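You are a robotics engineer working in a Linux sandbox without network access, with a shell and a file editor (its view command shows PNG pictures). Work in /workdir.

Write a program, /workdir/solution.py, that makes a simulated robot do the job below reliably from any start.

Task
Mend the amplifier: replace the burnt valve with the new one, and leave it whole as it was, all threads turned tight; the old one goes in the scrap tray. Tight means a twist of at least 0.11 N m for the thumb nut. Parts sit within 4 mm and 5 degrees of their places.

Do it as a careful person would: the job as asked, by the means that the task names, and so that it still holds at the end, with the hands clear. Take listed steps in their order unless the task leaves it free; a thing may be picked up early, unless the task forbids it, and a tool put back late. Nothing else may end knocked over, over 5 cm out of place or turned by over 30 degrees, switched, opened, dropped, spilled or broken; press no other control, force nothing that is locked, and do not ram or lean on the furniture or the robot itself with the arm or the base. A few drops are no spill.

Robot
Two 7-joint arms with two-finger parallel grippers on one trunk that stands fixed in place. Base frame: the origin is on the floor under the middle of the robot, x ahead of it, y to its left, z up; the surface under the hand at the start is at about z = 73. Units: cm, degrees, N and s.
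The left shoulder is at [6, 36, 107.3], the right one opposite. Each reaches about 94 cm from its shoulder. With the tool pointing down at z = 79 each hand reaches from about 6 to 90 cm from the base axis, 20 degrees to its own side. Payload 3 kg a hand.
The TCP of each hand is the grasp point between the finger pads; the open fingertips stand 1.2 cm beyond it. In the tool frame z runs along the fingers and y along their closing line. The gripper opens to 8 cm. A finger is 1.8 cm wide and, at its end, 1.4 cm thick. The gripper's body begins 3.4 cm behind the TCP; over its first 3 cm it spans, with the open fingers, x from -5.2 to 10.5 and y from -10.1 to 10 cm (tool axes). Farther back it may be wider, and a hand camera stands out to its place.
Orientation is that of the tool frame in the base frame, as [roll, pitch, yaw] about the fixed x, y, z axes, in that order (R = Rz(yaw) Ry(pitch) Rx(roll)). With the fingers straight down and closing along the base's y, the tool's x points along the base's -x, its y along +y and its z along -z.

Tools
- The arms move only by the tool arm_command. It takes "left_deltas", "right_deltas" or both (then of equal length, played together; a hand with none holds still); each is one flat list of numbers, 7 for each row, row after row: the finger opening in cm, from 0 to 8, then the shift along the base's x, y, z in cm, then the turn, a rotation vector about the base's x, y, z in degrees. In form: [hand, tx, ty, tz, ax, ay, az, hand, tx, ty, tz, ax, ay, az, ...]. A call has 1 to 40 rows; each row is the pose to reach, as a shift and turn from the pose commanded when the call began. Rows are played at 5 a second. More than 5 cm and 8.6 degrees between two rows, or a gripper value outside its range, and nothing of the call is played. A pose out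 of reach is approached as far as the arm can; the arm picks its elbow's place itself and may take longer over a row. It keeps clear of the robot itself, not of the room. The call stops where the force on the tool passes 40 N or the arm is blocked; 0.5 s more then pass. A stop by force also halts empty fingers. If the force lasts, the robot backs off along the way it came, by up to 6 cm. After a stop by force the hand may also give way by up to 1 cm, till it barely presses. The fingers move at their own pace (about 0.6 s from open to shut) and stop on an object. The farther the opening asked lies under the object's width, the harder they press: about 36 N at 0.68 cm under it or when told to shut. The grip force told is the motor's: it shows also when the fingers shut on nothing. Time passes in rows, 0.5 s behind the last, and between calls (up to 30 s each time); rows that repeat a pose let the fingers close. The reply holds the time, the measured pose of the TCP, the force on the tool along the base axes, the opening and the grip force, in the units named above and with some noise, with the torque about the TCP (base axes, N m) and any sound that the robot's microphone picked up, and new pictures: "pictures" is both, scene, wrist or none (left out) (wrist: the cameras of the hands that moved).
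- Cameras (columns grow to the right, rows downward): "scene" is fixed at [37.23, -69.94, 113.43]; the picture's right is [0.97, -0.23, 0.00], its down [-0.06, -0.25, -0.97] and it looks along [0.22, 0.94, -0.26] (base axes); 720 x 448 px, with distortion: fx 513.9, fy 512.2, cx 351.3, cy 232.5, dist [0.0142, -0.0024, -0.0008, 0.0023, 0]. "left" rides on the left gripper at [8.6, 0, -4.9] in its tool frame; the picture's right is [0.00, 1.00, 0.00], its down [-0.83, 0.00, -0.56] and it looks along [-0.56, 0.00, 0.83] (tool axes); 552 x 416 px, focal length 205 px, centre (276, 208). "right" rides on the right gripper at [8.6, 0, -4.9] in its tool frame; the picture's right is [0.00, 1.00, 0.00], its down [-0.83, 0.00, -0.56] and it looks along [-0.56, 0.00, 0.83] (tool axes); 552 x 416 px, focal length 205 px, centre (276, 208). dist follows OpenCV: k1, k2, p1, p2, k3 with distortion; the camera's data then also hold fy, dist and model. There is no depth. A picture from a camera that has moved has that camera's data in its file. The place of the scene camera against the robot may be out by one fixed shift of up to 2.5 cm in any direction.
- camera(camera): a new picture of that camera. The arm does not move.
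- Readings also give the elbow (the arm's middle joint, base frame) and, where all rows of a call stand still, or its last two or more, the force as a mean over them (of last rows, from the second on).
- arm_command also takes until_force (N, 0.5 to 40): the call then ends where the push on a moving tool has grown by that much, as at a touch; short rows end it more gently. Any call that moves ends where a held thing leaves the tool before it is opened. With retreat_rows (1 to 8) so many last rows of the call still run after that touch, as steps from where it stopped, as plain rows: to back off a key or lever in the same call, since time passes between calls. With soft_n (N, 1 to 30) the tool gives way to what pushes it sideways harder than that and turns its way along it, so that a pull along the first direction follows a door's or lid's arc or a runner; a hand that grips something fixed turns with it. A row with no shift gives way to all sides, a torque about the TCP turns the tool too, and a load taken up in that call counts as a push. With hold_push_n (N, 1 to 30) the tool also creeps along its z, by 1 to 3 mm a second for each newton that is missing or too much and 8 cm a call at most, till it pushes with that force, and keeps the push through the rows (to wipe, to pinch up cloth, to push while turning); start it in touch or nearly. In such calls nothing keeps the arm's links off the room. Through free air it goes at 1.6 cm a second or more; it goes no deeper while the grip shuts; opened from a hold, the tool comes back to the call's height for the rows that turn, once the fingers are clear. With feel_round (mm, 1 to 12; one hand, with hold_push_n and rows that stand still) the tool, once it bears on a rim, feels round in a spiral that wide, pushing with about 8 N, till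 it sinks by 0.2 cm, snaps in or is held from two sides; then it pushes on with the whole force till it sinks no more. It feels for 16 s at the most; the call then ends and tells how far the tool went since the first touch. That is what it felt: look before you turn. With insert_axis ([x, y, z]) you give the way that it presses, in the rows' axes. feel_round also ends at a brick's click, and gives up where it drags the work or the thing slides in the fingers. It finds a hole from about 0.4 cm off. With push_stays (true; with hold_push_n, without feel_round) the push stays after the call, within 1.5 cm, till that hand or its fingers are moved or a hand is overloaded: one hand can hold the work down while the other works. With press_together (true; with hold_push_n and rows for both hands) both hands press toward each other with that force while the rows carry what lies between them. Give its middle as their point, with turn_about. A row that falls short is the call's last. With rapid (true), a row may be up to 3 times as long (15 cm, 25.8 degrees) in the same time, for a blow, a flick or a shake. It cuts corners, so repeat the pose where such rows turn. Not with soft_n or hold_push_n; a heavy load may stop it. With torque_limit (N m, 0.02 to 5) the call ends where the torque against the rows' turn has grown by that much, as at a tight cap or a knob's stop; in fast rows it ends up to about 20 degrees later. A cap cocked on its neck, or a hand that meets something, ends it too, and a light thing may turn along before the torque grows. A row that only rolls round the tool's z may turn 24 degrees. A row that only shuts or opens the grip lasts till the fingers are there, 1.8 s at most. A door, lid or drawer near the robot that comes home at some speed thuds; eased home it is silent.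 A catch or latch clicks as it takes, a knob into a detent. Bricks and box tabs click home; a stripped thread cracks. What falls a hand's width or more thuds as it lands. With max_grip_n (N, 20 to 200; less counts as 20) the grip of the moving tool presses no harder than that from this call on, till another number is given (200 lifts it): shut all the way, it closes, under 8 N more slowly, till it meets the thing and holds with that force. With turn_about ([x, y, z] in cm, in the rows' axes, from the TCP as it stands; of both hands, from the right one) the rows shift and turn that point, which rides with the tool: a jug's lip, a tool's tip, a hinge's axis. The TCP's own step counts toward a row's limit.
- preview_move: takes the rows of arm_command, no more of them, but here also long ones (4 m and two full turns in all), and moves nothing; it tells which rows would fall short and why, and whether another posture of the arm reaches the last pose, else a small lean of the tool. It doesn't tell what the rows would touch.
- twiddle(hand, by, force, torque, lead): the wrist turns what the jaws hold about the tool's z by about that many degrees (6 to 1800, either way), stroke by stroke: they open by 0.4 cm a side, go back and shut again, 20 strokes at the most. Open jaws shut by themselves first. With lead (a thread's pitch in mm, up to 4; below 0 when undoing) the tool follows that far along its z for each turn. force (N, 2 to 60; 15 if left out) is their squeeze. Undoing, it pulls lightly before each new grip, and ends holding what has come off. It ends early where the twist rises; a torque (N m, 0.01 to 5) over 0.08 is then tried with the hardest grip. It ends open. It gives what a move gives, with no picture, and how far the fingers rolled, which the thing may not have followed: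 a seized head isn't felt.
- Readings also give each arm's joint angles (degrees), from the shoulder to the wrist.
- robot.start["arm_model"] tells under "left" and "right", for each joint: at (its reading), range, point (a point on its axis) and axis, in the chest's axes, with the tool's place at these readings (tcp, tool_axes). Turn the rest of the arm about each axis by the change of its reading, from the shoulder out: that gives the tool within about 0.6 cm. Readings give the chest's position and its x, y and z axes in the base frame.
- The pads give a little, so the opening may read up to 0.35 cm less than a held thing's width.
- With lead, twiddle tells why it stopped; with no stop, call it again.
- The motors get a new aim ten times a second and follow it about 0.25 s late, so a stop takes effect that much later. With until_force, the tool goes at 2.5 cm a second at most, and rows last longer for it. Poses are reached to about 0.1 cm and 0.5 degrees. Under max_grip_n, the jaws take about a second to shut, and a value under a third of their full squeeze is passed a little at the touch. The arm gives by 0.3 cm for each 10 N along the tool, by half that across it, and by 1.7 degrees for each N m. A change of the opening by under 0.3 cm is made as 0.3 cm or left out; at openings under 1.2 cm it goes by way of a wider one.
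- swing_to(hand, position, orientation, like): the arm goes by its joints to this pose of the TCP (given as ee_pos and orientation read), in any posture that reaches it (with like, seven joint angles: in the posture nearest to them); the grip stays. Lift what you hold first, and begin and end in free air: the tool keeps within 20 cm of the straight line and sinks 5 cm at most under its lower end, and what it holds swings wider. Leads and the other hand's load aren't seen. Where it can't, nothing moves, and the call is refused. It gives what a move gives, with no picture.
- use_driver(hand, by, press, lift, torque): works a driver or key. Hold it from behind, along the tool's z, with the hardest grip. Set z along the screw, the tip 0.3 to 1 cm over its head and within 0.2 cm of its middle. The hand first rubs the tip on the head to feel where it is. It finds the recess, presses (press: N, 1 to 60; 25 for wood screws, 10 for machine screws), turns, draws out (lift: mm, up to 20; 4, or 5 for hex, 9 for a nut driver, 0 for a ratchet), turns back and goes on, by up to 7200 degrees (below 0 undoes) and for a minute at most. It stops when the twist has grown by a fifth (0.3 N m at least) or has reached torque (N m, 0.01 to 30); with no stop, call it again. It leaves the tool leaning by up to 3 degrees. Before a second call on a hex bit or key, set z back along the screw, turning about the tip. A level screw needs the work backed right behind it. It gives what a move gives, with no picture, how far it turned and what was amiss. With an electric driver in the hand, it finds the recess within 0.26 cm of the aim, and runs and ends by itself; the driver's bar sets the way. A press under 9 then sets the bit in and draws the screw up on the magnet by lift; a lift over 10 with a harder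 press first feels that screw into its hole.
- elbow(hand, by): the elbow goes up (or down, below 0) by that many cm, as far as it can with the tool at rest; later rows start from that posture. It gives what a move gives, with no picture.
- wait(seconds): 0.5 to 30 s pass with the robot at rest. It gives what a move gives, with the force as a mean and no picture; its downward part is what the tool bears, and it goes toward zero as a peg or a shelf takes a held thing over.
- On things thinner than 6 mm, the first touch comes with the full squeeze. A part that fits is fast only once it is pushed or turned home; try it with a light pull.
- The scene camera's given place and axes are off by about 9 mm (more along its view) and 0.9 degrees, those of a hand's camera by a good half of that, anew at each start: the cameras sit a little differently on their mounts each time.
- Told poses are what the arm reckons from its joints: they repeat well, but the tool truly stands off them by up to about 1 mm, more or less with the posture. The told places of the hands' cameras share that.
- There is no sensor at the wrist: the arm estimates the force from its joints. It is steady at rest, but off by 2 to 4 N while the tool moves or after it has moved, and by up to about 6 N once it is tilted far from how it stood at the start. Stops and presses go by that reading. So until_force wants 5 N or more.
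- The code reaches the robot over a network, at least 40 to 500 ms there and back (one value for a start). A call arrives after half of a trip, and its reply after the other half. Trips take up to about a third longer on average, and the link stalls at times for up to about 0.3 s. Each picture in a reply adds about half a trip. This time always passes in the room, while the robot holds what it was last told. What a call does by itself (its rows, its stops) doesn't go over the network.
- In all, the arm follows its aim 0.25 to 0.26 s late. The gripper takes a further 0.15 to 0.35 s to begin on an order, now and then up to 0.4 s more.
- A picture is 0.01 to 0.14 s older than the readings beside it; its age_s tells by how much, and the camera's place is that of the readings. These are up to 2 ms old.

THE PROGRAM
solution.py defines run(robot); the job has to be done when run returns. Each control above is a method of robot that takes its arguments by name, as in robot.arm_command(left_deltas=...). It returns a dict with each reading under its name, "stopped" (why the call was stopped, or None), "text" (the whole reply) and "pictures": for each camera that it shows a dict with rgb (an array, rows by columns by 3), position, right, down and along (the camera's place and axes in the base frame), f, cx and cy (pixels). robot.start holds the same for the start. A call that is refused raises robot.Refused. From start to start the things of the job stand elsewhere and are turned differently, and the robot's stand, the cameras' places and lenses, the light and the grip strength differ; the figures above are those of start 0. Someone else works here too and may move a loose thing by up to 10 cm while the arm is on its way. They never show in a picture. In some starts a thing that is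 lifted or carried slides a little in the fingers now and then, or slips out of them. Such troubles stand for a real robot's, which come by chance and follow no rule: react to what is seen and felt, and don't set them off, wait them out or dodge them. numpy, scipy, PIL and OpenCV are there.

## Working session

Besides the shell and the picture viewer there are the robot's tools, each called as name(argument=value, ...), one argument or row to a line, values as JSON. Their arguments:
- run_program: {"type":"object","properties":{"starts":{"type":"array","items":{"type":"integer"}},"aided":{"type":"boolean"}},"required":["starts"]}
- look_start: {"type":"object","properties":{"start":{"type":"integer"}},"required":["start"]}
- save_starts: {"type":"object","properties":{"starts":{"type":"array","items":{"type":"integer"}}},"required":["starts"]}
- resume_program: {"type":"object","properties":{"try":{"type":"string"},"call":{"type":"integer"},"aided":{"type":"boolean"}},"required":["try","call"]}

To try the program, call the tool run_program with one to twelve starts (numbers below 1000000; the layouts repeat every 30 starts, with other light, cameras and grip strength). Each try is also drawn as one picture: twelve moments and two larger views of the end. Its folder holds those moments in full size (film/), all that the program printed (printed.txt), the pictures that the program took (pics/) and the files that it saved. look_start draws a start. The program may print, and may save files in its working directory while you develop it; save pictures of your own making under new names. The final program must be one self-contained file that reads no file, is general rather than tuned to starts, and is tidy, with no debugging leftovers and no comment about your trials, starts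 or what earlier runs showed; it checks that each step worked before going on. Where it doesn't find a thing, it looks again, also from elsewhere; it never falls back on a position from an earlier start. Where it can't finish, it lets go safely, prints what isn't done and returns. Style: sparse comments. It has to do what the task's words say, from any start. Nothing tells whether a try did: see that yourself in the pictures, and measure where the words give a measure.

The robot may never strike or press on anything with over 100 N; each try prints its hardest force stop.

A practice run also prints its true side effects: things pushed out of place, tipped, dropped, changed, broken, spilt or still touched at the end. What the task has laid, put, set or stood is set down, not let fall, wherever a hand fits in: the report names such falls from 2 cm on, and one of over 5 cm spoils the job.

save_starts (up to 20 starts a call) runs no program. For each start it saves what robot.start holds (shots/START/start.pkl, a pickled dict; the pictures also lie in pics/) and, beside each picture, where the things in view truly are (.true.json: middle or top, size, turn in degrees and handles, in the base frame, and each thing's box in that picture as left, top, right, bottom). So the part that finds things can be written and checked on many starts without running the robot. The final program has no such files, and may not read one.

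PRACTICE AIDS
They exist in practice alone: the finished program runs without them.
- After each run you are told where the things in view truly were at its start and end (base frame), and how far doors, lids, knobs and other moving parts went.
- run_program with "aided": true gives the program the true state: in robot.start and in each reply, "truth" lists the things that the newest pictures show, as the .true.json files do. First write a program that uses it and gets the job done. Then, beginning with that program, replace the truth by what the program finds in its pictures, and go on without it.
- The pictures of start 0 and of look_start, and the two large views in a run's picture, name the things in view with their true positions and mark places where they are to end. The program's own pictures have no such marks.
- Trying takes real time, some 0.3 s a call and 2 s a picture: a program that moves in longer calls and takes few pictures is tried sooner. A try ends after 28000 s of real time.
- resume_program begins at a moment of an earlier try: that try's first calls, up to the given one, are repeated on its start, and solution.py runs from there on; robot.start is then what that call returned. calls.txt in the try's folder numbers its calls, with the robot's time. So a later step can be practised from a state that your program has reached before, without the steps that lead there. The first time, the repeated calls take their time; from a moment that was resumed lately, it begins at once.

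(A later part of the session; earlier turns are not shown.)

```bash
cd /workdir && cat src/arm.py
```

```text
# The arms

def way_out(rot):
    return UP if rot[2, 2] < -0.96 else -rot[:, 2]


class Arm:
    def __init__(self, robot, side):
        self.robot, self.side = robot, side
        self.sign = 1 if side == "left" else -1
        self.shoulder = np.array([6, 36 * self.sign])
        self.amp, self.load, self.sounds = None, None, ""
        picture = self.read(robot.start, anew=True)["pictures"][side]
        self.opening = min(self.gap, 8.0)
        self.mount = np.concatenate([camera_axes(picture) @ (picture["position"] - self.pos), np.zeros(3)])

    def read(self, reply, anew=False):
        self.pos = np.array(reply[self.side + "_ee_pos"], float)
        self.rot = Rotation.from_euler("xyz", reply[self.side + "_orientation"], degrees=True).as_matrix()
        self.gap, self.joints = reply[self.side + "_finger_gap"], reply[self.side + "_joint angles"]
        self.sounds += "".join(line for line in reply["text"].splitlines() if line.startswith("heard"))
        if anew:
            self.aim, self.aim_rot = self.pos, self.rot
        return reply

    @property
    def pose(self):
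        return frame(self.pos, self.rot)

    def bearing(self, pos):
        return heading(pos[:2] - self.shoulder)

    def facing(self, pos, roll):
        """The upright hand whose last joint stands at about this angle."""
        return upright(self.bearing(pos) + self.sign * roll)

    def strain(self, pos, rot):
        """How awkward a pose is: about 1 where the arm no longer reaches it."""
        wrist = pos - 20 * rot[:, 2] - level(self.shoulder, 107.3)
        forearm = wrist / norm(wrist) - np.sqrt(max(0, 1 - wrist @ wrist / 82 ** 2)) * UP
        reach, spare = norm(wrist[:2]), 35 * norm(rot[:2, 2])
        roll, plane = wrap(self.sign * heading(-forearm @ rot) + 45) - 45, np.array([level(wrist, 0) / reach, UP])
        bend = heading(plane @ forearm) - heading(plane @ rot[:, 2])
        return (0.1 * max(0, roll - 100 + spare, -170 + spare - roll) + 0.001 * abs(roll + 30)
                + 0.05 * max(0, 32 - bend) + 0.2 * max(0, reach - 76) + 0.02 * max(0, 42 - reach)
                + 0.1 * max(0, -self.sign * self.bearing(pos) - 56))

    def effort(self, grasp, pose, obstacles):
        room = clearance(obstacles, carry(pose, hand(grasp.opening)))
        return grasp.cost + self.strain(*split(pose)) + 1.5 * (room < 0.1) - min(room, 0.7)

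    def ranked(self, grasps, pose_of, obstacles, tried=()):
        """The grasps in order of their ease and of the room they leave; those tried in vain come later."""
        def cost(grasp):
            pose = pose_of(grasp)
            return self.effort(grasp, pose, obstacles) + 0.6 * sum(not differ(pose, other, 0.9, 15) for other in tried)

        return sorted(grasps, key=cost)

    def deltas(self, poses):
        rows = []
        for opening, pos, rot in poses:
            turn = Rotation.from_matrix(rot @ self.aim_rot.T).as_rotvec(degrees=True)
            rows += [float(x) for x in (opening, *(pos - self.aim), *turn)]
        return {self.side + "_deltas": rows}

    def reaches(self, pos, rot):
        rows = self.path(level(pos, ABOVE), rot, 4.0)[::-2][::-1] + [(self.opening, pos, rot)]
        return "every row is in reach" in self.robot.preview_move(**self.deltas(rows))["text"]

    def play(self, poses, **options):
        reply = self.robot.arm_command(**self.deltas(poses), pictures="none", **options)
        self.opening, self.aim, self.aim_rot = poses[-1]
        self.read(reply, anew=bool(reply["stopped"]) or "hold_push_n" in options)
        if self.load and (self.gap < self.load.grasp.width - 0.6 or "left the" in (reply["stopped"] or "")):
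            part, self.load = self.load.part, None
            part.near, part.astray = self.pos, True
            raise Setback(f"the {part.name} slipped out of the fingers")
        return reply

    def path(self, pos, rot, step):
        """Rows to a pose, rolling the way that keeps the wrist within its range."""
        rel = self.aim_rot.T @ rot
        quat = Rotation.from_matrix(rel).as_quat()
        roll = np.degrees(2 * np.arctan2(quat[2], quat[3]))
        wrist = self.joints[6] - self.sign * (self.bearing(pos) - self.bearing(self.pos))
        roll = min(roll + 360.0 * np.arange(-2, 3), key=lambda r: abs(wrist - self.sign * r + 45) + 0.1 * abs(r))
        swing = Rotation.from_matrix(rel @ spin(UP, -roll)).as_rotvec()
        shift, tilt = pos - self.aim, np.degrees(norm(swing))
        per_row = 20 if tilt < 0.01 and norm(shift) < 0.001 else 8
        n = max(1, int(np.ceil(max(norm(shift) / step, np.hypot(tilt, roll) / per_row))))
        return [(self.opening, self.aim + shift * t,
                 self.aim_rot @ Rotation.from_rotvec(swing * t).as_matrix() @ spin(UP, roll * t))
                for t in np.arange(1, n + 1) / n]

    def move(self, pos, rot=None, step=None, **options):
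        """Go straight to a pose; tells whether something stopped it."""
        step = step or (2.5 if self.load else 4.0)
        rows = self.path(np.array(pos, float), self.aim_rot if rot is None else rot, step)
        rows.append(rows[-1])
        return any(self.play(rows[k:k + 40], **options)["stopped"] for k in range(0, len(rows), 40))

    def go(self, pos, rot=None, step=None):
        """A move through free air, which has to arrive."""
        rot = self.aim_rot if rot is None else rot
        for slack in ((0.4, 1.6), (0.8, 4)):
            if self.move(pos, rot, step):
                break
            if not differ(self.pose, frame(pos, rot), *slack):
                return
            self.aim, self.aim_rot = self.pos, self.rot
        raise Setback(f"the {self.side} hand did not get where it was sent")

    def body(self):
        """Points on the hand and its load, in the tool's frame."""
        return np.vstack([hand(self.gap)] + ([carry(self.load.pose, self.load.part.body)] if self.load else []))

    def rise(self, *rots):
        """Up till the hand and its load clear everything on the bench, also in these attitudes."""
        z = max(ABOVE, *(92.5 - (self.body() @ rot[2]).min() for rot in (self.aim_rot, *rots)))
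        if self.aim[2] < z - 0.2:
            self.go(level(self.aim, z), step=2.0 if self.load else 3.0)
        return z

    def travel(self, pos, rot, opening=None):
        over = max(self.rise(rot), pos[2])
        if opening and not self.load:
            self.opening = opening
        self.go(level(pos, over), rot)
        if pos[2] < over:
            self.go(pos)

    def hover(self, place, z, rot=None):
        """Bring the camera over a place, or beside it if the hand is turned, as far as the arm reaches."""
        out = level(place + (5 * X if rot is None else 3 * rot[:, 0]), 0) - level(self.shoulder, 0)
        out *= np.clip(norm(out), 40, 75) / norm(out)
        self.travel(level(self.shoulder, z) + out, upright(0) if rot is None else rot, 8.0)

    def trim(self):
        """Take out the sideways error that a move has left."""
        error = level(self.aim - self.pos, 0)
        if norm(error) > 0.05:
            self.go(self.aim + error)

    def touch(self, z, force=7.0, step=0.25):
        """Sink to z or to the first touch; gives the height of the touch, or None."""
        stopped = self.move(level(self.aim, z), step=step, until_force=force)
        return self.pos[2] if stopped or self.pos[2] > z + 0.25 else None

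    def reach(self, shift):
        goal = self.aim + shift
        if self.move(goal, step=0.45, until_force=7) and (goal - self.pos) @ shift > 0.25 * norm(shift):
            raise Setback("the fingers met something on their way in")

    def reach_down(self, z):
        self.reach((z - self.aim[2]) * UP)

    def grip(self, load):
        self.play([(max(0.0, load.grasp.width - 1.3), self.aim, self.aim_rot)] * 3)
        if not -0.3 < self.gap - load.grasp.width < 0.3 + load.grasp.askew:
            self.release(load.grasp.opening)
            raise Setback(f"the fingers did not get hold of the {load.part.name}")
        self.load = load

    def release(self, opening):
        self.load = None
        self.play([(opening, self.aim, self.aim_rot)] * 2)

    def peel_off(self):
        """Let go of a standing valve with a little twist, since its glass may cling to a pad."""
        self.release(4.3)
        self.play([(4.3, self.aim, self.aim_rot @ spin(UP, roll)) for roll in (6, 12, 12, 0, -12, -12, 0, 0)])

    def strokes(self, count, way, axis):
        """Turn a nut off (way 1) or on (way -1) in wide wrist strokes that follow its thread."""
        rolls = np.linspace(-130, 100, 11)[::way * self.sign]
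        heights = np.clip(self.aim[2] + way * 0.051 * np.linspace(0, count, 10 * count + 1), 90.3, 90.82)
        for k in range(count):
            zs = heights[10 * k:10 * k + 11]
            rows = [(1.1 if way > 0 else 1.45, level(axis, z), self.facing(axis, q)) for z, q in zip(zs, rolls)]
            rows.append(rows[-1])
            if k < count - 1:
                rows += [(2.8, level(axis, zs[-1]), self.facing(axis, q)) for q in (*rolls[::-1], rolls[0])]
            if self.play(rows)["stopped"]:
                raise Setback("the hand was stopped while turning a nut")

    def firm_stroke(self, axis):
        """One more stroke that tightens a nut; tells whether the twist rose well past what counts as tight."""
        self.release(2.8)
        self.go(level(axis, 90.3), self.stroke_start(-1, axis))
        self.play([(1.1, self.aim, self.aim_rot)] * 3)
        rows = [(1.1, self.aim, self.aim_rot @ spin(UP, roll)) for roll in np.arange(7, 225, 7)]
        return "torque" in (self.play(rows, torque_limit=0.25)["stopped"] or "")

    def tighten(self, axis):
        """Firm strokes till two in a row have met the stop; tells whether they have."""
        stops = 0
        for _ in range(6):
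            stops = stops + 1 if self.firm_stroke(axis) else 0
            if stops == 2 or self.gap < 1.6:
                break
        return stops == 2

    def stroke_start(self, way, axis):
        return self.facing(axis, -130 if way * self.sign > 0 else 100)

    def look(self):
        return View(self.robot.camera(camera=self.side)["pictures"][self.side], self.pos, self.mount)

    def contorted(self):
        """Whether elbow or wrist have swung far from the posture that the camera was calibrated in."""
        return abs(self.joints[2] - self.joints[0]) > 90 or abs(self.joints[4]) > 110

    def swing(self, pos, rot, like):
        angles = list(Rotation.from_matrix(rot).as_euler("xyz", degrees=True))
        self.read(self.robot.swing_to(hand=self.side, position=list(pos), orientation=angles, like=like), anew=True)

    def unwind(self):
        """If the wrist has flipped over, lift the hand in as many goes as it takes and swing the wrist back."""
        if abs(self.joints[4]) > 140:
            for _ in range(30):
                self.aim, self.aim_rot = self.pos, self.rot
                if self.pos[2] > 103 or self.move(level(self.pos, 104)):
                    break
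            *upper, twist, bend, roll = self.joints
            with suppress(self.robot.Refused):
                self.swing(self.pos, self.rot, [*upper, twist - np.copysign(180, twist), -bend, wrap(roll + 225) - 45])

    def rest(self):
        pos = np.array([45, 46.0 * self.sign, 108])
        with suppress(Setback):
            if norm(self.aim - pos) > 1:
                self.travel(pos, upright(0), 8.0)
        with suppress(Setback):
            if self.pos[2] < 105:
                self.go(level(self.pos, 108), self.rot)
        if norm(self.pos - pos) > 1 or self.contorted():
            self.unwind()
            self.swing(pos, upright(0), [-20, -25, 5, 140, 0, 60, -15])
```

```bash
cd /workdir && sed -n 1,400p src/job.py
```

```text
# The job

TRIES, BACK = 20, 15.5
LOOKOUTS = ((-14, -10), (-14, 14), (4, -24), (4, 24), (-10, -42), (-10, 44), (16, -10), (16, 12), (-28, -16), (-28, 16),
            (14, -36), (14, 38))
FALL_LOOKOUTS = ((0, 14), (4, 42), (-16, 20), (-12, -12), (8, -18))
MEETING = np.array([45, 0, 102.0])
SIDE_GRIP, SIDEWAYS = MEETING - 4.4 * UP, spin(X, 90) @ upright(90)
PROBES = np.vstack([np.zeros(3), circle(0.25, 0, n=4), circle(0.5, 0, n=8)])


class Job:
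    def __init__(self, robot):
        self.robot = robot
        self.left, self.right = Arm(robot, "left"), Arm(robot, "right")
        self.nuts = [Part("thumb nut", ANY_NUT, NUT_BODY, self.left if y > 0 else self.right, (x, y, 0, PLATE),
                          (-13.8 + x, 2.55 * y), sure=0.85) for x, y, _ in sorted(STUDS, key=lambda stud: -stud[1])]
        self.cage = Part("valve cage", CAGE, CAGE_BODY, self.left, (0, 0, -90, 79.2), (-1, 29),
                         (-90, -45, 0, 45), sure=0.55, lookout=106, tumbled=TumbledCage)
        self.damper = Part("valve damper", DAMPER, DAMPER_BODY, self.left, (0, -1.7, -90, 86.5), (-14, 32),
                           (0, -90), sure=0.7, tumbled=TumbledDamper)
        self.burnt = Part("burnt valve", BURNT, VALVE_BODY, self.right, parking=(-17, -14))
        self.valve = Part("new valve", VALVE, VALVE_BODY, self.right, parking=(-17, -14))
        self.tray = Part("scrap tray", TRAY, None, self.right, parking=(6, -20))
        self.socket, self.decoys = None, []

    def steps(self):
        return [("find the amplifier with the left hand", self.calibrate, self.left),
                ("find the amplifier with the right hand", self.calibrate, self.right),
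                *[("take a thumb nut off", self.take_off, nut) for nut in self.nuts[::-1]],
                ("take the cage off", self.take_off, self.cage),
                ("take the damper off", self.take_off, self.damper),
                ("put the burnt valve in the scrap tray", self.scrap, self.burnt),
                ("plug the new valve in", self.plug_in, self.valve),
                ("put the damper back", self.put_back, self.damper),
                ("put the cage back", self.put_back, self.cage),
                *[("turn a thumb nut tight", self.screw_on, nut) for nut in self.nuts]]

    def attempt(self, step, *what):
        for tried in range(TRIES):
            try:
                if tried:
                    self.settle()
                for part in (self.cage, self.damper):
                    if part.astray and step not in (self.finish, self.let_go):
                        self.recover(part)
                step(*what)
                return True
            except (Setback, self.robot.Refused) as trouble:
                print(f"Setback: {trouble}")
        return False

    def settle(self):
        """Let things come to rest, and get both hands empty and clear."""
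        reply = self.robot.wait(seconds=3)
        for arm in (self.left, self.right):
            arm.read(reply, anew=True)
            if not arm.load:
                arm.release(min(8.0, max(arm.opening, arm.gap + 1.0)))
            arm.unwind()
            if not arm.load:
                arm.rise()
        for arm in (self.right, self.left):
            if arm.load:
                self.put_aside(arm)

    def finish(self):
        self.settle()
        self.left.rest()
        self.right.rest()

    def let_go(self):
        """Set down whatever a hand still holds, right where it is."""
        for arm in (self.left, self.right):
            if load := arm.load:
                arm.touch(BENCH + 1.3)
                arm.release(load.grasp.opening)
        self.finish()

    def other(self, arm):
        return self.right if arm is self.left else self.left

    def use(self, arm):
        self.other(arm).rest()
        if arm.contorted() and not arm.load:
            arm.rest()
        return arm

    # Finding things

    def rough_amp(self, arm):
        for y in (9, -8, 26):
            self.use(arm).travel(np.array([52, y, 110.0]), upright(0), 8.0)
            place, alike = search(arm.look(), WHOLE_AMP, [62, 5, 0], 35, 0.8, np.arange(-24, 25, 4.0))
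            if alike > 0.65:
                return place
        raise Setback("the amplifier is not to be seen")

    def calibrate(self, arm):
        """Work out the amplifier's place and the camera's mounting from the nuts, seen from several sides."""
        amp = self.rough_amp(arm)
        middle = amp.at(0, 6 * arm.sign, 98)
        poses = [(amp.at(-14, y * arm.sign, 106), upright(0)) for y in (26, 10)]
        sights = []
        for pos, rot in poses + [(middle, arm.facing(middle, roll)) for roll in (95, 20, -55, -130)]:
            self.use(arm).travel(pos, rot, 8.0)
            view = arm.look()
            sights += [(view, stud, pixel) for stud in STUDS
                       if (pixel := nut_pixel(view, amp.at(*stud[:2], 90.2))) is not None]

        def misses(n):
            out = [0.6 * (n[:6] - arm.mount), [5 * (n[9] - 90.2)]]
            for view, stud, pixel in sights:
                view.remount(n[:6])
                out.append(view.project(Place(n[6:8], n[8]).at(*stud[:2], n[9])) - pixel)
            return np.concatenate(out)

        solved = least_squares(misses, [*arm.mount, *amp.xy, amp.yaw, 90.2], loss="soft_l1", f_scale=0.4)
        if len(sights) < 9 or np.median(np.abs(solved.fun[7:])) > 0.5:
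            raise Setback("the thumb nuts were not seen well enough")
        arm.mount, arm.amp = solved.x[:6], Place(solved.x[6:8], solved.x[8])

    def check_amp(self, arm):
        """Look whether the amplifier has moved, and follow it; gives the view."""
        amp = arm.amp
        self.use(arm).travel(amp.at(0, 0, 97), upright(amp.yaw), 8.0)
        view = arm.look()
        marks = stud_marks(self.nuts, self.cage.fitted)
        place, alike = search(view, marks, amp.at(), 1.0, 0.15, amp.yaw + np.arange(-3, 3.1))
        if alike < 0.45:
            rough, _ = search(view, CAGED_AMP if self.cage.fitted else OPEN_AMP, amp.at(), 13, 0.6,
                              amp.yaw + np.arange(-45, 46, 3.0))
            place, alike = search(view, marks, rough.at(), 2.0, 0.15, rough.yaw + np.arange(-6, 6.1))
        if alike < 0.35:
            raise Setback("the amplifier's studs are not to be seen")
        if differ(amp.pose(), place.pose(), 0.3, 1.5):
            for each in (self.left, self.right):
                each.amp = Place.of(place.pose() @ inv(amp.pose()) @ each.amp.pose())
            return self.check_amp(arm)
        return view

    def blocks(self, arm, part):
        """The tall things that the hand has to clear while it handles a part."""
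        amp = arm.amp
        blocks = [Block(amp, (-5.7, 10.8), (-12.6, 12.6), CHASSIS), Block(amp, (-7.5, -5), (-12.6, 12.6), 77.6),
                  Block(amp, (-1.5, 1.5), (-6.1, 2.7), 87.7), Block(amp, (4, 10), (-9.5, 9.5), 87)]
        blocks += [Block(Place(amp.at(*nut.seat[:2])), (-half, half), (-half, half), 90.2)
                   for nut in self.nuts for half in [1.0 if nut.fitted else 0.3]]
        if self.cage.fitted:
            blocks += [Block(amp, (-4, 4), (-10, 10), PLATE), Block(amp, (-0.6, 0.6), (-4.5, 4.5), 91.9)]
        elif part is not self.cage and self.cage.berth:
            blocks.append(cage_block(self.cage.berth))
        return blocks

    def surroundings(self, arm, views, part, seen):
        """The blocks and all that the views show on the bench besides the part; what stands at its back may be tall."""
        but, blocks, cage = carry(seen.pose, part.body) if seen else None, self.blocks(arm, part), self.cage
        if part is not cage and cage.berth and not cage.fitted:
            parked = (CAGE.spot(view, cage.berth.xy, 12) for view in views[:3])
            blocks += [cage_block(each.place) for each in parked if each and each.share > cage.sure]
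        return blocks + [Clutter(views, but), TallClutter(views, but, lambda cells: arm.amp.local(cells)[:, 0] > BACK)]

    def in_the_way(self, arm, views, part, seen):
        """The surroundings of a part that is to be picked up, with the scrap tray in its true shape."""
        tray = max(filter(None, (TRAY.spot(view, seen.pos, 14) for view in views[:3])), key=SHARE, default=None)
        if tray and seen.floor == TRAY_FLOOR:
            return self.blocks(arm, part) + tray_walls(tray.place, 9)
        return self.surroundings(arm, views, part, seen) + ([tray_block(tray.place)] if tray else [])

    def spot(self, arm, view, part, centre, radius):
        """The best sighting of a part on any of the surfaces it may rest on, or None."""
        others = [arm.amp.at(*nut.seat[:2], 89.8) if nut.fitted else nut.near for nut in self.nuts if nut is not part]
        studs = carry(arm.amp.pose(), around(STUDS, grid([0], [0], range(80, 91))))

        def on(floor):
            def allowed(centres):
                x, y, _ = arm.amp.local(centres).T
                on_plate, on_amp = (abs(x) < 4) & (abs(y) < 10), (abs(x - 2.55) < 8.3) & (abs(y) < 12.6)
                ok = {BENCH: ~on_amp, CHASSIS: on_amp & ~(on_plate & self.cage.fitted)}.get(floor, on_plate)
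                if part not in self.nuts:
                    return ok & (x < BACK + 2)
                ok &= (x < BACK) | (view.shows("bench", centres[:, None] + circle(2, 0, n=8)).mean(1) > 0.45)
                return (ok & ~view.in_line(centres, others + self.decoys, 1.6)
                        & ~view.in_line(centres, studs if floor < PLATE else (), 0.8))
            return allowed

        floors = [BENCH] + [CHASSIS] * (part in self.nuts) + ([part.seat[3]] if part.seat else [])
        sightings = (part.spot(view, centre, radius, floor, on(floor)) for floor in floors)
        seen = max(filter(None, sightings), key=SHARE, default=None)
        if seen and seen.floor == BENCH and part is not self.tray and (tray := TRAY.spot(view, seen.pos, 7)):
            if tray_block(tray.place).distance(seen.pos[None]) < -0.5:
                return part.spot(view, seen.pos, 1.5, TRAY_FLOOR) or seen
        return seen

    def arm_for(self, part, place):
        arms = [part.arm] + [self.other(part.arm)] * (part is not self.tray)
        return self.use(min(arms, key=lambda arm: max(arm.strain(place, arm.facing(place, -30)), 0.35)))

    def close_in(self, part, place):
        """Look at a place and follow a sighting till it lies below; gives the arm, its views and the sighting."""
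        earlier = far = None
        for _ in range(3):
            arm = self.arm_for(part, place)
            arm.hover(place, max(part.lookout, 102 if arm.amp.local(place)[0] > 11 else 0))
            view = arm.look()
            seen = self.spot(arm, view, part, place, 2.5)
            if not seen or seen.share < part.sure:
                if part in self.nuts and far and far.share >= part.sure:  # glare can hide a nut from above
                    return arm, [earlier, view], far
                seen = max(filter(None, (seen, self.spot(arm, view, part, place, 24))), key=SHARE, default=None)
            if not seen:
                break
            if apart(seen.pos, place) < 6:
                return arm, [view], seen
            earlier, far, place = view, seen, seen.pos
        return None

    def find(self, part):
        """Look round till a part is seen for sure, or else take the best of the doubtful sightings."""
        amp, doubtful = part.arm.amp, []
        first = amp.at(*part.seat[:2]) if part.fitted else amp.at(*part.parking) if part.near is None else part.near
        for place in [first] + sorted((amp.at(*xy) for xy in LOOKOUTS), key=lambda place: apart(place, first)):
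            found = self.close_in(part, place)
            if found and found[2].share >= part.sure:
                break
            doubtful += [found[2]] if found else []
        else:
            found = doubtful and self.close_in(part, max(doubtful, key=SHARE).pos)
        if not found:
            self.decoys, part.astray = [], True
            raise Setback(f"the {part.name} is not to be found")
        part.near, part.yaw = found[2].pos, found[2].place.yaw
        if part in self.nuts and norm(part.near - amp.at(*part.seat[:2], 89.9)) < 0.8:
            part.fitted = True
            raise Setback("a thumb nut is on its stud after all")
        return found

    def find_fallen(self, part):
        """Look from three sides at one place after another till the cage or the damper is seen, in any attitude."""
        amp, found = part.arm.amp, []
        places = [amp.at() if part.near is None else part.near, *(amp.at(*xy) for xy in FALL_LOOKOUTS)]
        for _ in range(len(places) + 2):
            place = places.pop(0)
            arm, views = self.arm_for(part, place), []
            for roll in (-120, 80, -20):
                arm.hover(place, max(part.lookout, 102), arm.facing(place, roll))
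                views.append(arm.look())
            seen = part.spot_anyhow(views, place, 24)
            if seen.share > 0.55 and apart(seen.pos, place) > 10:
                places.insert(0, seen.pos)
            elif seen.share > 0.55:
                found.append((arm, views, seen))
            if not places or found and found[-1][2].share > 0.7:
                break
        if not found:
            raise Setback(f"the {part.name} is not to be found")
        arm, views, seen = max(found, key=lambda each: each[2].share)
        part.near, part.yaw = seen.pos, seen.place.yaw
        return self.use(arm), views, seen

    # Picking up and laying down

    def inspect(self, arm, views, rough, obstacles):
        """Look at a nut from more sides to make sure of it and to tell which way up it rests."""
        def above(grasp):
            return frame(8 * UP) @ rough.hand_pose(grasp)

        self.decoys.append(rough.pos)
        sides = arm.ranked(NUT.grasps, above, obstacles)
        for looks in range(1, 5):
            side, pose = sides[0], above(sides[0])
            sides = [other for other in sides if differ(other.pose, side.pose, 3, 55)]
            while clearance(obstacles, carry(pose, hand(side.opening))) < 0.2:
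                pose = frame(UP) @ pose
            arm.travel(*split(pose), side.opening)
            views.append(arm.look())
            seen = triangulate(views, rough)
            clear = [view for view in views if shows_nut(view, seen.pos)]
            if looks > 1 and len(clear) > 1:
                self.decoys.pop()
                return resting_nut(clear, seen)
        raise Setback("what looked like a thumb nut is not one, or has moved")

    def plan_grasp(self, part, arm, views, seen):
        """The best grasp that there is room and reach for, and the sighting that it belongs to."""
        if part in self.nuts:
            seen = self.inspect(arm, views, seen, self.in_the_way(arm, views, part, seen))
        obstacles = self.in_the_way(arm, views, part, seen) if seen.floor < CHASSIS - 1 or part in self.nuts else []
        low = carry(seen.pose, part.body)[:, 2].max() < 81.8
        worth_trying = 0 if low and len(part.tried) > 1 else 12
        for grasp in arm.ranked(seen.look.grasps, seen.hand_pose, obstacles, part.tried)[:worth_trying]:
            pose = seen.hand_pose(grasp)
            if clearance(obstacles, carry(pose, hand(grasp.opening))) > -0.3 and arm.reaches(*split(pose)):
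                part.tried.append(pose)
                if not grasp.weak:
                    return seen, grasp
                self.slide_clear(part, arm, seen, grasp, obstacles)
                break
        else:
            if low:
                part.tried = []
                self.drag_clear(part, arm, seen, obstacles)
        raise Setback(f"the {part.name} lay where no hand could grasp it")

    def escapes(self, part, arm, seen, obstacles):
        """Shifts along the bench, each with what it costs to bring a part there and to grasp it."""
        footprint = carry(seen.pose, part.body) * [1, 1, 0] + BENCH * UP
        grasps = sorted(seen.look.grasps, key=attrgetter("cost"))[:30]
        for shift in np.vstack([circle(far, 0, n=12) for far in (2, 4, 8, 12)]):
            if (seen.pos + shift)[0] > 39:
                effort = min(arm.effort(grasp, frame(shift) @ seen.hand_pose(grasp), obstacles) for grasp in grasps)
                yield effort + 0.02 * norm(shift) + crowding(obstacles, footprint, shift), shift

    def slide_clear(self, part, arm, seen, grasp, obstacles):
        """Pinch a valve that only the fingertips reach, and slide it to where it can be grasped."""
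        (pos, rot), skew = split(seen.hand_pose(grasp)), wrap(heading(grasp.pose[:, 1]) - 90, 180)
        ways = []
        for turn in (0, -15, 15, -30, 30):
            turned = frame(pos, spin(UP, skew + turn)) @ frame(-pos) @ seen.place.pose()
            fingers = carry(frame(pos, spin(UP, turn) @ rot), hand(grasp.width))
            for cost, shift in self.escapes(part, arm, seen._replace(place=Place.of(turned)), obstacles):
                blocked = clearance(obstacles, around(np.outer(np.linspace(0, 1, 8), shift), fingers)) < 0
                ways.append((cost + 0.004 * abs(turn) + 5 * blocked, turn, shift))
        _, turn, shift = min(ways, key=itemgetter(0))
        self.close_on(arm, part, seen, grasp)
        arm.load = None
        arm.move(arm.aim + shift / 12, spin(UP, turn) @ arm.aim_rot, step=0.1, until_force=30)
        for _ in range(2):  # the pinch may ride up on the glass, which ends a move but still draws the valve along
            arm.move(level(pos + shift, arm.aim[2]), step=0.4, until_force=30)
        arm.release(grasp.opening)
        part.near, part.tried = seen.pos + shift, []

    def drag_clear(self, part, arm, seen, obstacles):
        """Press on a part with shut fingers and draw it to where it can be grasped."""
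        body = carry(seen.pose, part.body)
        top = level((body.min(0) + body.max(0)) / 2, body[:, 2].max() + 1.2)
        _, shift = min(self.escapes(part, arm, seen, obstacles), key=itemgetter(0))

        def awkward(pose):
            points, (pos, rot) = carry(pose, hand(0)), split(pose)
            room = min(clearance(obstacles, points), 0.6)
            return 10 * crowding(obstacles, points, shift) + arm.strain(pos, rot) + apart(pos, top) - 3 * room

        sides = grid((0, -0.5, 0.5), (0, -0.5, 0.5, -1, 1), [0])
        poses = [frame(top, upright(yaw)) @ frame(side) for side in sides for yaw in range(0, 360, 15)]
        poses = [pose for pose in poses if clearance(obstacles, carry(pose, HAND)) > 0]
        if not poses:
            return
        pos, rot = split(min(poses, key=awkward))
        self.use(arm).travel(pos + 2.5 * UP, rot, 0.1)
        if abs((arm.touch(top[2] - 0.6) or 0) - top[2]) < 0.4:
            arm.go(arm.aim - 0.15 * UP)
            arm.move(arm.aim + shift, step=0.4, until_force=20)
            part.near = seen.pos + shift
        arm.go(arm.aim + 2 * UP)

    def close_on(self, arm, part, seen, grasp):
        """Come up to a part, looking twice more on the way, and grip it."""
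        pos, rot = split(seen.hand_pose(grasp))
        back = 3.5 * way_out(rot)
        self.use(arm).travel(pos + back + 3.5 * UP, rot, grasp.opening)
        if closer := seen.again(arm.look()):
            pos, rot = split(closer.hand_pose(grasp))
            arm.go(pos + back, rot, 2.0)
        if not closer or not closer.again(arm.look()):
            raise Setback(f"the {part.name} is no longer where it was seen")
        arm.trim()
        arm.reach(pos - level(pos + back, arm.aim[2]))
        arm.grip(Load(part, seen.look, grasp))

    def pick(self, part, found, aside=False):
        """Take a part that has been found; tells whether its own arm now holds it the way it is fitted."""
        arm = found[0]
        seen, grasp = self.plan_grasp(part, *found)
        load, ready = Load(part, seen.look, grasp), arm is part.arm and grasp.handy and not aside
        berth = (seen.place if seen.floor == BENCH else part.berth) if ready else self.free_place(arm, load, seen)
        self.close_on(arm, part, seen, grasp)
        part.fitted, part.berth, part.tried = False, berth, []
        arm.go(arm.aim + 2.5 * UP, step=0.7)
        return ready

    def fetch(self, part):
        """Get a part into its own arm's fingers the way it is fitted, laying it out anew where that is needed."""
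        for _ in range(6):
            found = self.find(part)
            if self.pick(part, found):
                return found[0]
            self.put_aside(found[0])
        raise Setback(f"the {part.name} could not be laid out for a good grasp")

    def convey(self, arm, pos, rot):
        """Carry the load to a pose, no higher than the things on the way demand."""
        self.use(arm)
        rows = [(None, arm.aim, arm.aim_rot)] + arm.path(pos, rot, 2.0)
        swept = np.vstack([carry(frame(level(at, 0), turn), arm.body()) for _, at, turn in rows])
        blocks = self.blocks(arm, arm.load.part) + [
            Block(arm.amp, (-200, 200), (-200, 200), 76.3 if apart(pos, arm.aim) < 30 else 82),
            Block(arm.amp, (-4, 4), (-10, 10), 90.2), Block(arm.amp, (BACK + 3, 200), (-200, 200), 95)]
```

```bash
cd /workdir && sed -n 401,900p src/job.py
```

```text
        over = max(pos[2], arm.aim[2], *(block.top + 0.8 - swept[near, 2].min() for block in blocks
                                         if (near := block.distance(swept * [1, 1, 0]) < 1.0).any()))
        for goal, turn in ((level(arm.aim, over), arm.aim_rot), (level(pos, over), rot), (pos, rot)):
            if differ(frame(goal, turn), frame(arm.aim, arm.aim_rot), 0.05, 0.2):
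                arm.go(goal, turn)

    def via_side(self, arm, rot):
        """Take a nut up or down beside the amplifier, where it would fall far from the bench's edges."""
        self.convey(arm, arm.amp.at(2.6, 22.5 * arm.sign, 78.8), rot)

    def check_hold(self, arm, view):
        """See whether the load has slid in the fingers, and follow it; tells whether it has."""
        load = arm.load
        seen = load.look.held(view, arm.pose @ load.pose)
        slid = seen is not None and differ(seen, arm.pose @ load.pose, *load.look.slack)
        if slid:
            load.pose = inv(arm.pose) @ seen
        return slid

    def free_place(self, arm, load, seen=None):
        """The bare stretch of bench nearest to a part's parking place where it can be laid and taken again."""
        part = load.part
        tipping = [grasp for grasp in load.look.grasps if load.grasp.cost and not (grasp.cost or grasp.handy)]
        for xy in (part.parking, *LOOKOUTS[:4]):
            wish = arm.amp.at(*xy, BENCH)
            self.use(arm).hover(wish, part.lookout)
            obstacles = self.surroundings(arm, [arm.look()], part, seen)
            span = np.arange(-15, 15.1, 1.5)
            options = [(0.05 * apart(centre, wish) + 0.02 * k, Place(centre, yaw))
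                       for centre in wish + grid(span, span, [0]) for k, yaw in enumerate(part.yaws)
                       if centre[0] > 39 and apart(centre, part.arm.shoulder) < 72]
            least, best = 1.8, None
            for cost, place in sorted(options, key=lambda option: option[0]):
                if cost > least:
                    break
                pose = load.laid_at(place)
                pos, rot = load.hand_for(pose)
                cost += arm.strain(pos, rot) + 0.2 * sum(not differ(place.pose(), old, 3, 30) for old in part.laid)
                if cost > least or clearance(obstacles, carry(pose, part.body) * [1, 1, 0] + BENCH * UP) < 2.8:
                    continue
                cost += min((part.arm.effort(grasp, place.pose(BENCH) @ grasp.pose, obstacles) + 0.7
                             for grasp in tipping), default=part.arm.strain(place.at(), upright(place.yaw)))
                if cost < least and clearance(obstacles, carry(frame(pos, rot), HAND)) > 0.6 and arm.reaches(pos, rot):
                    least, best = cost, place
            if best:
                part.laid.append(best.pose())
                return best
        raise Setback(f"there is no room to lay the {part.name} down")

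    def put_aside(self, arm):
        part = arm.load.part
        if arm is self.left and arm.load.look is STANDING_VALVE:
            arm = self.pass_to_right()
        load = arm.load
        berth = part.berth or self.free_place(arm, load)
        part.berth = berth if part is self.cage else None
        pos, rot = load.hand_for(load.laid_at(berth))
        if part in self.nuts and arm.aim[2] > PLATE:
            self.via_side(arm, arm.aim_rot)
        self.convey(arm, pos + 4.5 * UP, rot)
        touched = arm.touch(pos[2] - 0.8, step=0.3)
        if touched is not None and touched > pos[2] + 1.2:
            part.berth = Place(berth.xy + [-2, 3], berth.yaw) if part is self.cage else None
            raise Setback(f"the {part.name} met something on its way down")
        arm.release(load.grasp.opening)
        part.berth, part.near, part.yaw = berth, berth.at(z=BENCH + 1), berth.yaw
        arm.go(arm.aim + 4 * way_out(rot), step=1.2)

    def recover(self, part):
        """Find the cage or the damper after a mishap, and lay it out on the bench unless it stands well."""
        found = arm, _, seen = self.find_fallen(part)
        part.fitted = seen.floor != BENCH
        if seen.look is not CAGE and not part.fitted:
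            self.pick(part, found, aside=True)
            if part is self.cage:
                arm.go(level(arm.aim, max(arm.aim[2], 88)), step=1.0)
                self.check_hold(arm, arm.look())
            self.put_aside(arm)
        elif not part.fitted:
            part.berth = seen.place
        part.astray = False

    # Stripping and rebuilding

    def take_off(self, part):
        arm = part.arm
        if part.fitted and part in self.nuts:
            part.berth = self.free_place(arm, Load(part, NUT))
            self.unscrew(part)
        else:
            if part.fitted:
                self.check_amp(arm)
            found = arm, _, seen = self.find(part)
            if seen.floor == BENCH and seen.share >= part.sure:
                part.fitted = False
                return
            self.pick(part, found, aside=True)
        self.put_aside(arm)

    def unscrew(self, nut):
        arm, load = nut.arm, Load(nut, NUT)
        self.check_amp(arm)
        axis = arm.amp.at(*nut.seat[:2])
        arm.travel(level(axis, 92), arm.stroke_start(1, axis), 2.8)
        nut.fitted, nut.near = False, level(axis, PLATE + 1)
        arm.trim()
        arm.reach_down(90.3)
        arm.strokes(11, 1, axis)
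        arm.release(2.8)
        arm.go(arm.aim, upright(nut.berth.yaw))
        arm.grip(load)
        if arm.touch(arm.aim[2] + 1.5, 8.0, 0.3) is not None:
            arm.release(2.8)
            raise Setback("a thumb nut is still on its thread")

    def put_back(self, part):
        """Lower the damper or the cage on to its seat, probing round where it stands on something."""
        view = self.check_amp(part.arm)
        if part.fitted and part.at_home(self.find(part)[2]):
            return
        if part is self.cage and not part.fitted and not self.damper.at_home(self.damper.home().again(view)):
            self.put_back(self.damper)
        arm, home = self.fetch(part), part.home()
        pos, rot = arm.load.hand_for(home.pose)
        self.convey(arm, level(pos, 91 + pos[2] - home.floor), rot)
        self.check_hold(arm, arm.look())
        pos, rot = arm.load.hand_for(home.pose)
        arm.go(level(pos, arm.aim[2]), rot)
        arm.trim()
        for offset in PROBES:
            arm.go(level(pos + offset, arm.aim[2]))
            touched = arm.touch(pos[2] - 0.7, step=0.4)
            if touched is None or touched < pos[2] + 0.3:
                break
            arm.go(level(arm.aim, touched + 0.7))
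        if touched is None or touched > pos[2] + 0.3:
            if touched and part is self.damper:  # its hollows may face up
                self.turn_over()
            raise Setback(f"the {part.name} did not find its seat")
        arm.release(arm.load.grasp.opening)
        part.fitted, part.yaw = True, home.place.yaw
        arm.go(arm.aim + 7 * UP, step=1.5)
        if not part.at_home(home.again(arm.look())):
            part.astray = True
            raise Setback(f"the {part.name} does not sit in its place")

    def screw_on(self, nut):
        arm = nut.arm
        self.check_amp(arm)
        axis = arm.amp.at(*nut.seat[:2])
        if nut.fitted:
            arm.travel(level(axis, 92), arm.stroke_start(-1, axis), 2.8)
            arm.reach_down(90.72)
        else:
            axis = self.set_on_stud(self.fetch(nut), axis)
        arm.strokes(9, -1, axis)
        tight = arm.tighten(axis)
        nut.fitted = arm.gap > 1.6
        arm.release(2.8)
        if not nut.fitted:
            raise Setback("a thumb nut is not on its stud")
        arm.go(level(axis, 92.4), step=1.5)
        arm.release(0.0)
        if all((arm.touch(91.3, step=0.2) or 0) > 91.7 for _ in range(2)):
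            self.take_off(nut)
            raise Setback("a thumb nut has not run down its stud")
        arm.rise()
        if not tight:
            raise Setback("a thumb nut does not feel tight")

    def set_on_stud(self, arm, axis):
        """Set the held nut on its stud; gives the stud's place as seen from close by."""
        nut = arm.load.part
        rot = arm.aim_rot if arm.strain(axis, arm.aim_rot) < 0.3 else arm.facing(axis, -30)
        if arm.aim[2] < PLATE:
            self.via_side(arm, rot)
        self.convey(arm, level(axis, 92.9), rot)
        view = arm.look()
        if self.check_hold(arm, view):
            raise Setback("a thumb nut has slid in the fingers")
        place, _ = search(view, stud_marks([nut], True), arm.amp.at(), 0.5, 0.1, [arm.amp.yaw])
        found, share = fit(view, lambda n: [level(n, 0) + STUD_END], place.at(*nut.seat[:2])[:2], np.ones(2), ["olive"])
        if share > 0.6 and 0.1 < apart(found, axis) < 0.7:
            axis = level(found, 0)
        arm.go(level(axis, 92))
        arm.trim()
        touched = arm.touch(90.45, step=0.15)
        if touched is not None and touched > 91.05:
            arm.play([(arm.opening, arm.aim, arm.aim_rot)] * 3, hold_push_n=8, feel_round=3)
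            touched = arm.pos[2]
        if touched is None or touched > 91.05:
            raise Setback("a thumb nut did not find its stud")
        arm.release(2.8)
        nut.fitted, nut.near = True, level(axis, PLATE + 1)
        arm.go(level(axis, 90.72))
        arm.go(arm.aim, arm.stroke_start(-1, axis))
        return axis

    # From hand to hand: the left holds from above, the right from the side

    def right_takes(self, load):
        side = self.right
        side.opening = load.grasp.opening + 0.7
        side.go(SIDE_GRIP - 12 * Y, SIDEWAYS)
        side.go(SIDE_GRIP - 5 * Y, step=2.0)
        if side.move(SIDE_GRIP, step=0.5, until_force=8):
            raise Setback(f"the right hand met the {load.part.name} too early")
        side.grip(load)

    def left_takes(self, load, pos, rot):
        top, opening = self.left, load.grasp.opening + 0.2
        try:
            top.travel(pos + 7 * UP, rot, opening)
            top.go(pos + 3.8 * UP)
            top.reach_down(pos[2])
            top.grip(load)
            self.right.release(opening)
        finally:
            if not top.load:
                top.go(pos + 7 * UP, step=1.5)
                top.rest()

    def part_hands(self):
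        self.right.go(SIDE_GRIP - 9 * Y, step=1.5)
        self.right.go(SIDE_GRIP - 28 * Y, upright(90))

    def pass_to_right(self):
        top, valve = self.left, self.left.load.part
        self.use(top).travel(MEETING, upright(0))
        try:
            self.right_takes(Load(valve, valve.look))
            top.peel_off()
            top.go(MEETING + 7 * UP, step=1.5)
            top.rest()
        finally:
            self.part_hands()
        return self.right

    def pass_to_left(self):
        side = self.right
        side.travel(SIDE_GRIP - 12 * Y, upright(90))
        side.go(SIDE_GRIP - 6 * Y, SIDEWAYS)
        side.go(SIDE_GRIP)
        try:
            self.left_takes(Load(side.load.part, STANDING_VALVE), MEETING, upright(0))
        finally:
            self.part_hands()
        side.rest()

    def turn_over(self):
        """The right hand takes the damper by its end, rolls it over and gives it back."""
        top, load = self.left, self.left.load
        pos, rot = load.hand_for(frame(SIDE_GRIP + [0, 4, 0.75], spin(UP, -90)))
        self.use(top).travel(pos, rot)
        try:
            self.right_takes(Load(load.part, DAMPER, BY_ITS_END))
            top.release(load.grasp.opening)
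            top.go(pos + [0, 3, 7], step=1.5)
            self.right.go(SIDE_GRIP, SIDEWAYS @ spin(UP, 180))
            self.left_takes(load, pos, rot)
        finally:
            self.part_hands()

    # The valves

    def socket_taken(self):
        """Look whether a valve stands in the burnt one's socket, which is first told by that valve's milky cap."""
        view, amp = self.check_amp(self.left), self.left.amp
        if self.socket is None:
            caps = {y: view.sample(view.rgb.mean(2), view.project(amp.at(0, y, 87.5) + VALVE_CAP)) for y in SOCKETS}
            milky = [y for y, cap in caps.items() if np.ptp(np.percentile(cap, (10, 90))) < 0.3 * np.median(cap)]
            if len(milky) != 1:
                raise Setback("the burnt valve cannot be told from the sound one")
            self.socket = milky[0]
        return view.shows("black", amp.at(0, self.socket) + VALVE_FOOT).mean() > 0.55

    def unplug(self, burnt):
        arm = self.left
        arm.travel(arm.amp.at(0, self.socket, 90), upright(arm.amp.yaw - 90), 4.4)
        arm.trim()
        arm.reach_down(85.55)
        arm.grip(Load(burnt, STANDING_VALVE))
        if arm.move(level(arm.aim, 88), step=0.3):
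            arm.release(4.4)
            raise Setback("the burnt valve does not come out")
        arm.rise()

    def scrap(self, burnt):
        if self.socket_taken():
            self.unplug(burnt)
            self.pass_to_right()
        elif self.scrapped():
            return
        else:
            self.fetch(burnt)
        arm, _, tray = self.find(self.tray)
        obstacles, opening = tray_walls(tray.place, 0.3) + self.blocks(arm, burnt), arm.load.grasp.width + 0.8

        def laid(way):
            flip, skew, roll, dx, dy, lift = way
            return tray.place.pose(75 + lift) @ frame([dx, dy, 0], spin(UP, flip + skew) @ spin(X, roll) @ LYING)

        def merit(way):
            pos, rot = arm.load.hand_for(laid(way))
            room = clearance(obstacles, carry(frame(pos, rot), hand(opening)))
            return min(room, 0.6) - np.abs(way) @ [0, 0.004, 0.008, 0.05, 0.02, 0.2] - arm.strain(pos, rot)

        ways = product((0, 180), (0, -10, 10), (0, -10, 10), (0, -1, 1), (0, -0.5, 0.5), (0, 0.6, 1.2))
        pose = laid(max(ways, key=merit))
        pos, rot = arm.load.hand_for(pose)
        arm.travel(pos + 4.5 * UP, rot)
        if not tray.again(arm.look().cut_off(carry(arm.pose @ arm.load.pose, burnt.body))):
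            raise Setback("the scrap tray is no longer where it was seen")
        touched = arm.touch(pos[2] - 0.3, step=0.3)
        if touched is not None and touched > pos[2] + 1.0:
            raise Setback("the burnt valve met the tray's rim")
        arm.release(opening)
        burnt.near = pose[:3, 3]
        arm.go(pos + 5 * UP, step=1.2)
        if not self.scrapped():
            raise Setback("the burnt valve is not seen in the tray")

    def scrapped(self):
        _, (view,), tray = self.find(self.tray)
        yaws = tray.place.yaw + np.add.outer((0, 180), np.arange(-40, 41, 10)).ravel()
        return search(view, BURNT.marks[:2], level(tray.pos, 75), 2, 0.5, yaws)[1] > 0.68

    def plug_in(self, valve):
        arm, taken = self.left, self.socket_taken()
        axis, rot = arm.amp.at(0, self.socket), upright(arm.amp.yaw - 90)
        if not taken:
            self.fetch(valve)
            self.pass_to_left()
            arm.travel(level(axis, 89), rot)
            arm.trim()
            self.find_socket(arm, axis)
            arm.release(4.4)
            valve.near = axis
            arm.go(level(axis, arm.aim[2]))
        else:
            arm.travel(level(axis, 90), rot, 4.4)
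        arm.reach_down(85.7)
        arm.grip(Load(valve, STANDING_VALVE))
        self.press_home(arm, axis)

    def press_home(self, arm, axis):
        """Push the held valve down till it snaps in, let go, and feel where its top stands."""
        load, arm.load, arm.sounds = arm.load, None, ""
        for force in (25, 36):
            if "snap" not in arm.sounds:
                arm.move(level(arm.aim, 83.7), step=0.15, until_force=force)
                arm.go(level(arm.aim, 85.6))
        arm.peel_off()
        arm.go(level(axis, 91), step=1.5)
        arm.release(0.0)
        if arm.gap > 2:
            arm.load = load
            raise Setback("the new valve came out again with the fingers")
        top = arm.touch(88.2, step=0.2)
        if top is not None and "snap" not in arm.sounds.rpartition("pop")[2]:
            arm.move(level(axis, 87), step=0.15, until_force=36)
        arm.go(level(axis, 91))
        if top is None or top > 89 and "snap" not in arm.sounds.rpartition("pop")[2]:
            raise Setback("the new valve has not snapped home")

    def find_socket(self, arm, axis):
        """Probe with the held valve till its spigot drops into the socket."""
        heights = []
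        for offset in PROBES:
            arm.go(level(axis + offset, arm.aim[2]))
            heights.append(arm.touch(85.0))
            if heights[-1] is None:
                raise Setback("the new valve did not meet its socket")
            if heights[-1] < max(86.2, max(heights) - 0.6):
                return
            arm.go(level(arm.aim, heights[-1] + 1.4))
            if heights[-1] > heights[0] + 0.6:
                arm.go(level(axis, arm.aim[2]))
                arm.touch(85.0)
                return
        raise Setback("the new valve did not find its socket")


def run(robot):
    job = Job(robot)
    steps = job.steps()
    while steps and job.attempt(*steps[0][1:]):
        del steps[0]
    clear = job.attempt(job.finish) or job.attempt(job.let_go)
    undone = [name for name, *_ in steps] + ["get the hands empty and clear"] * (not clear)
    print("Not done: " + "; ".join(undone) if undone else "The amplifier is mended.")
```

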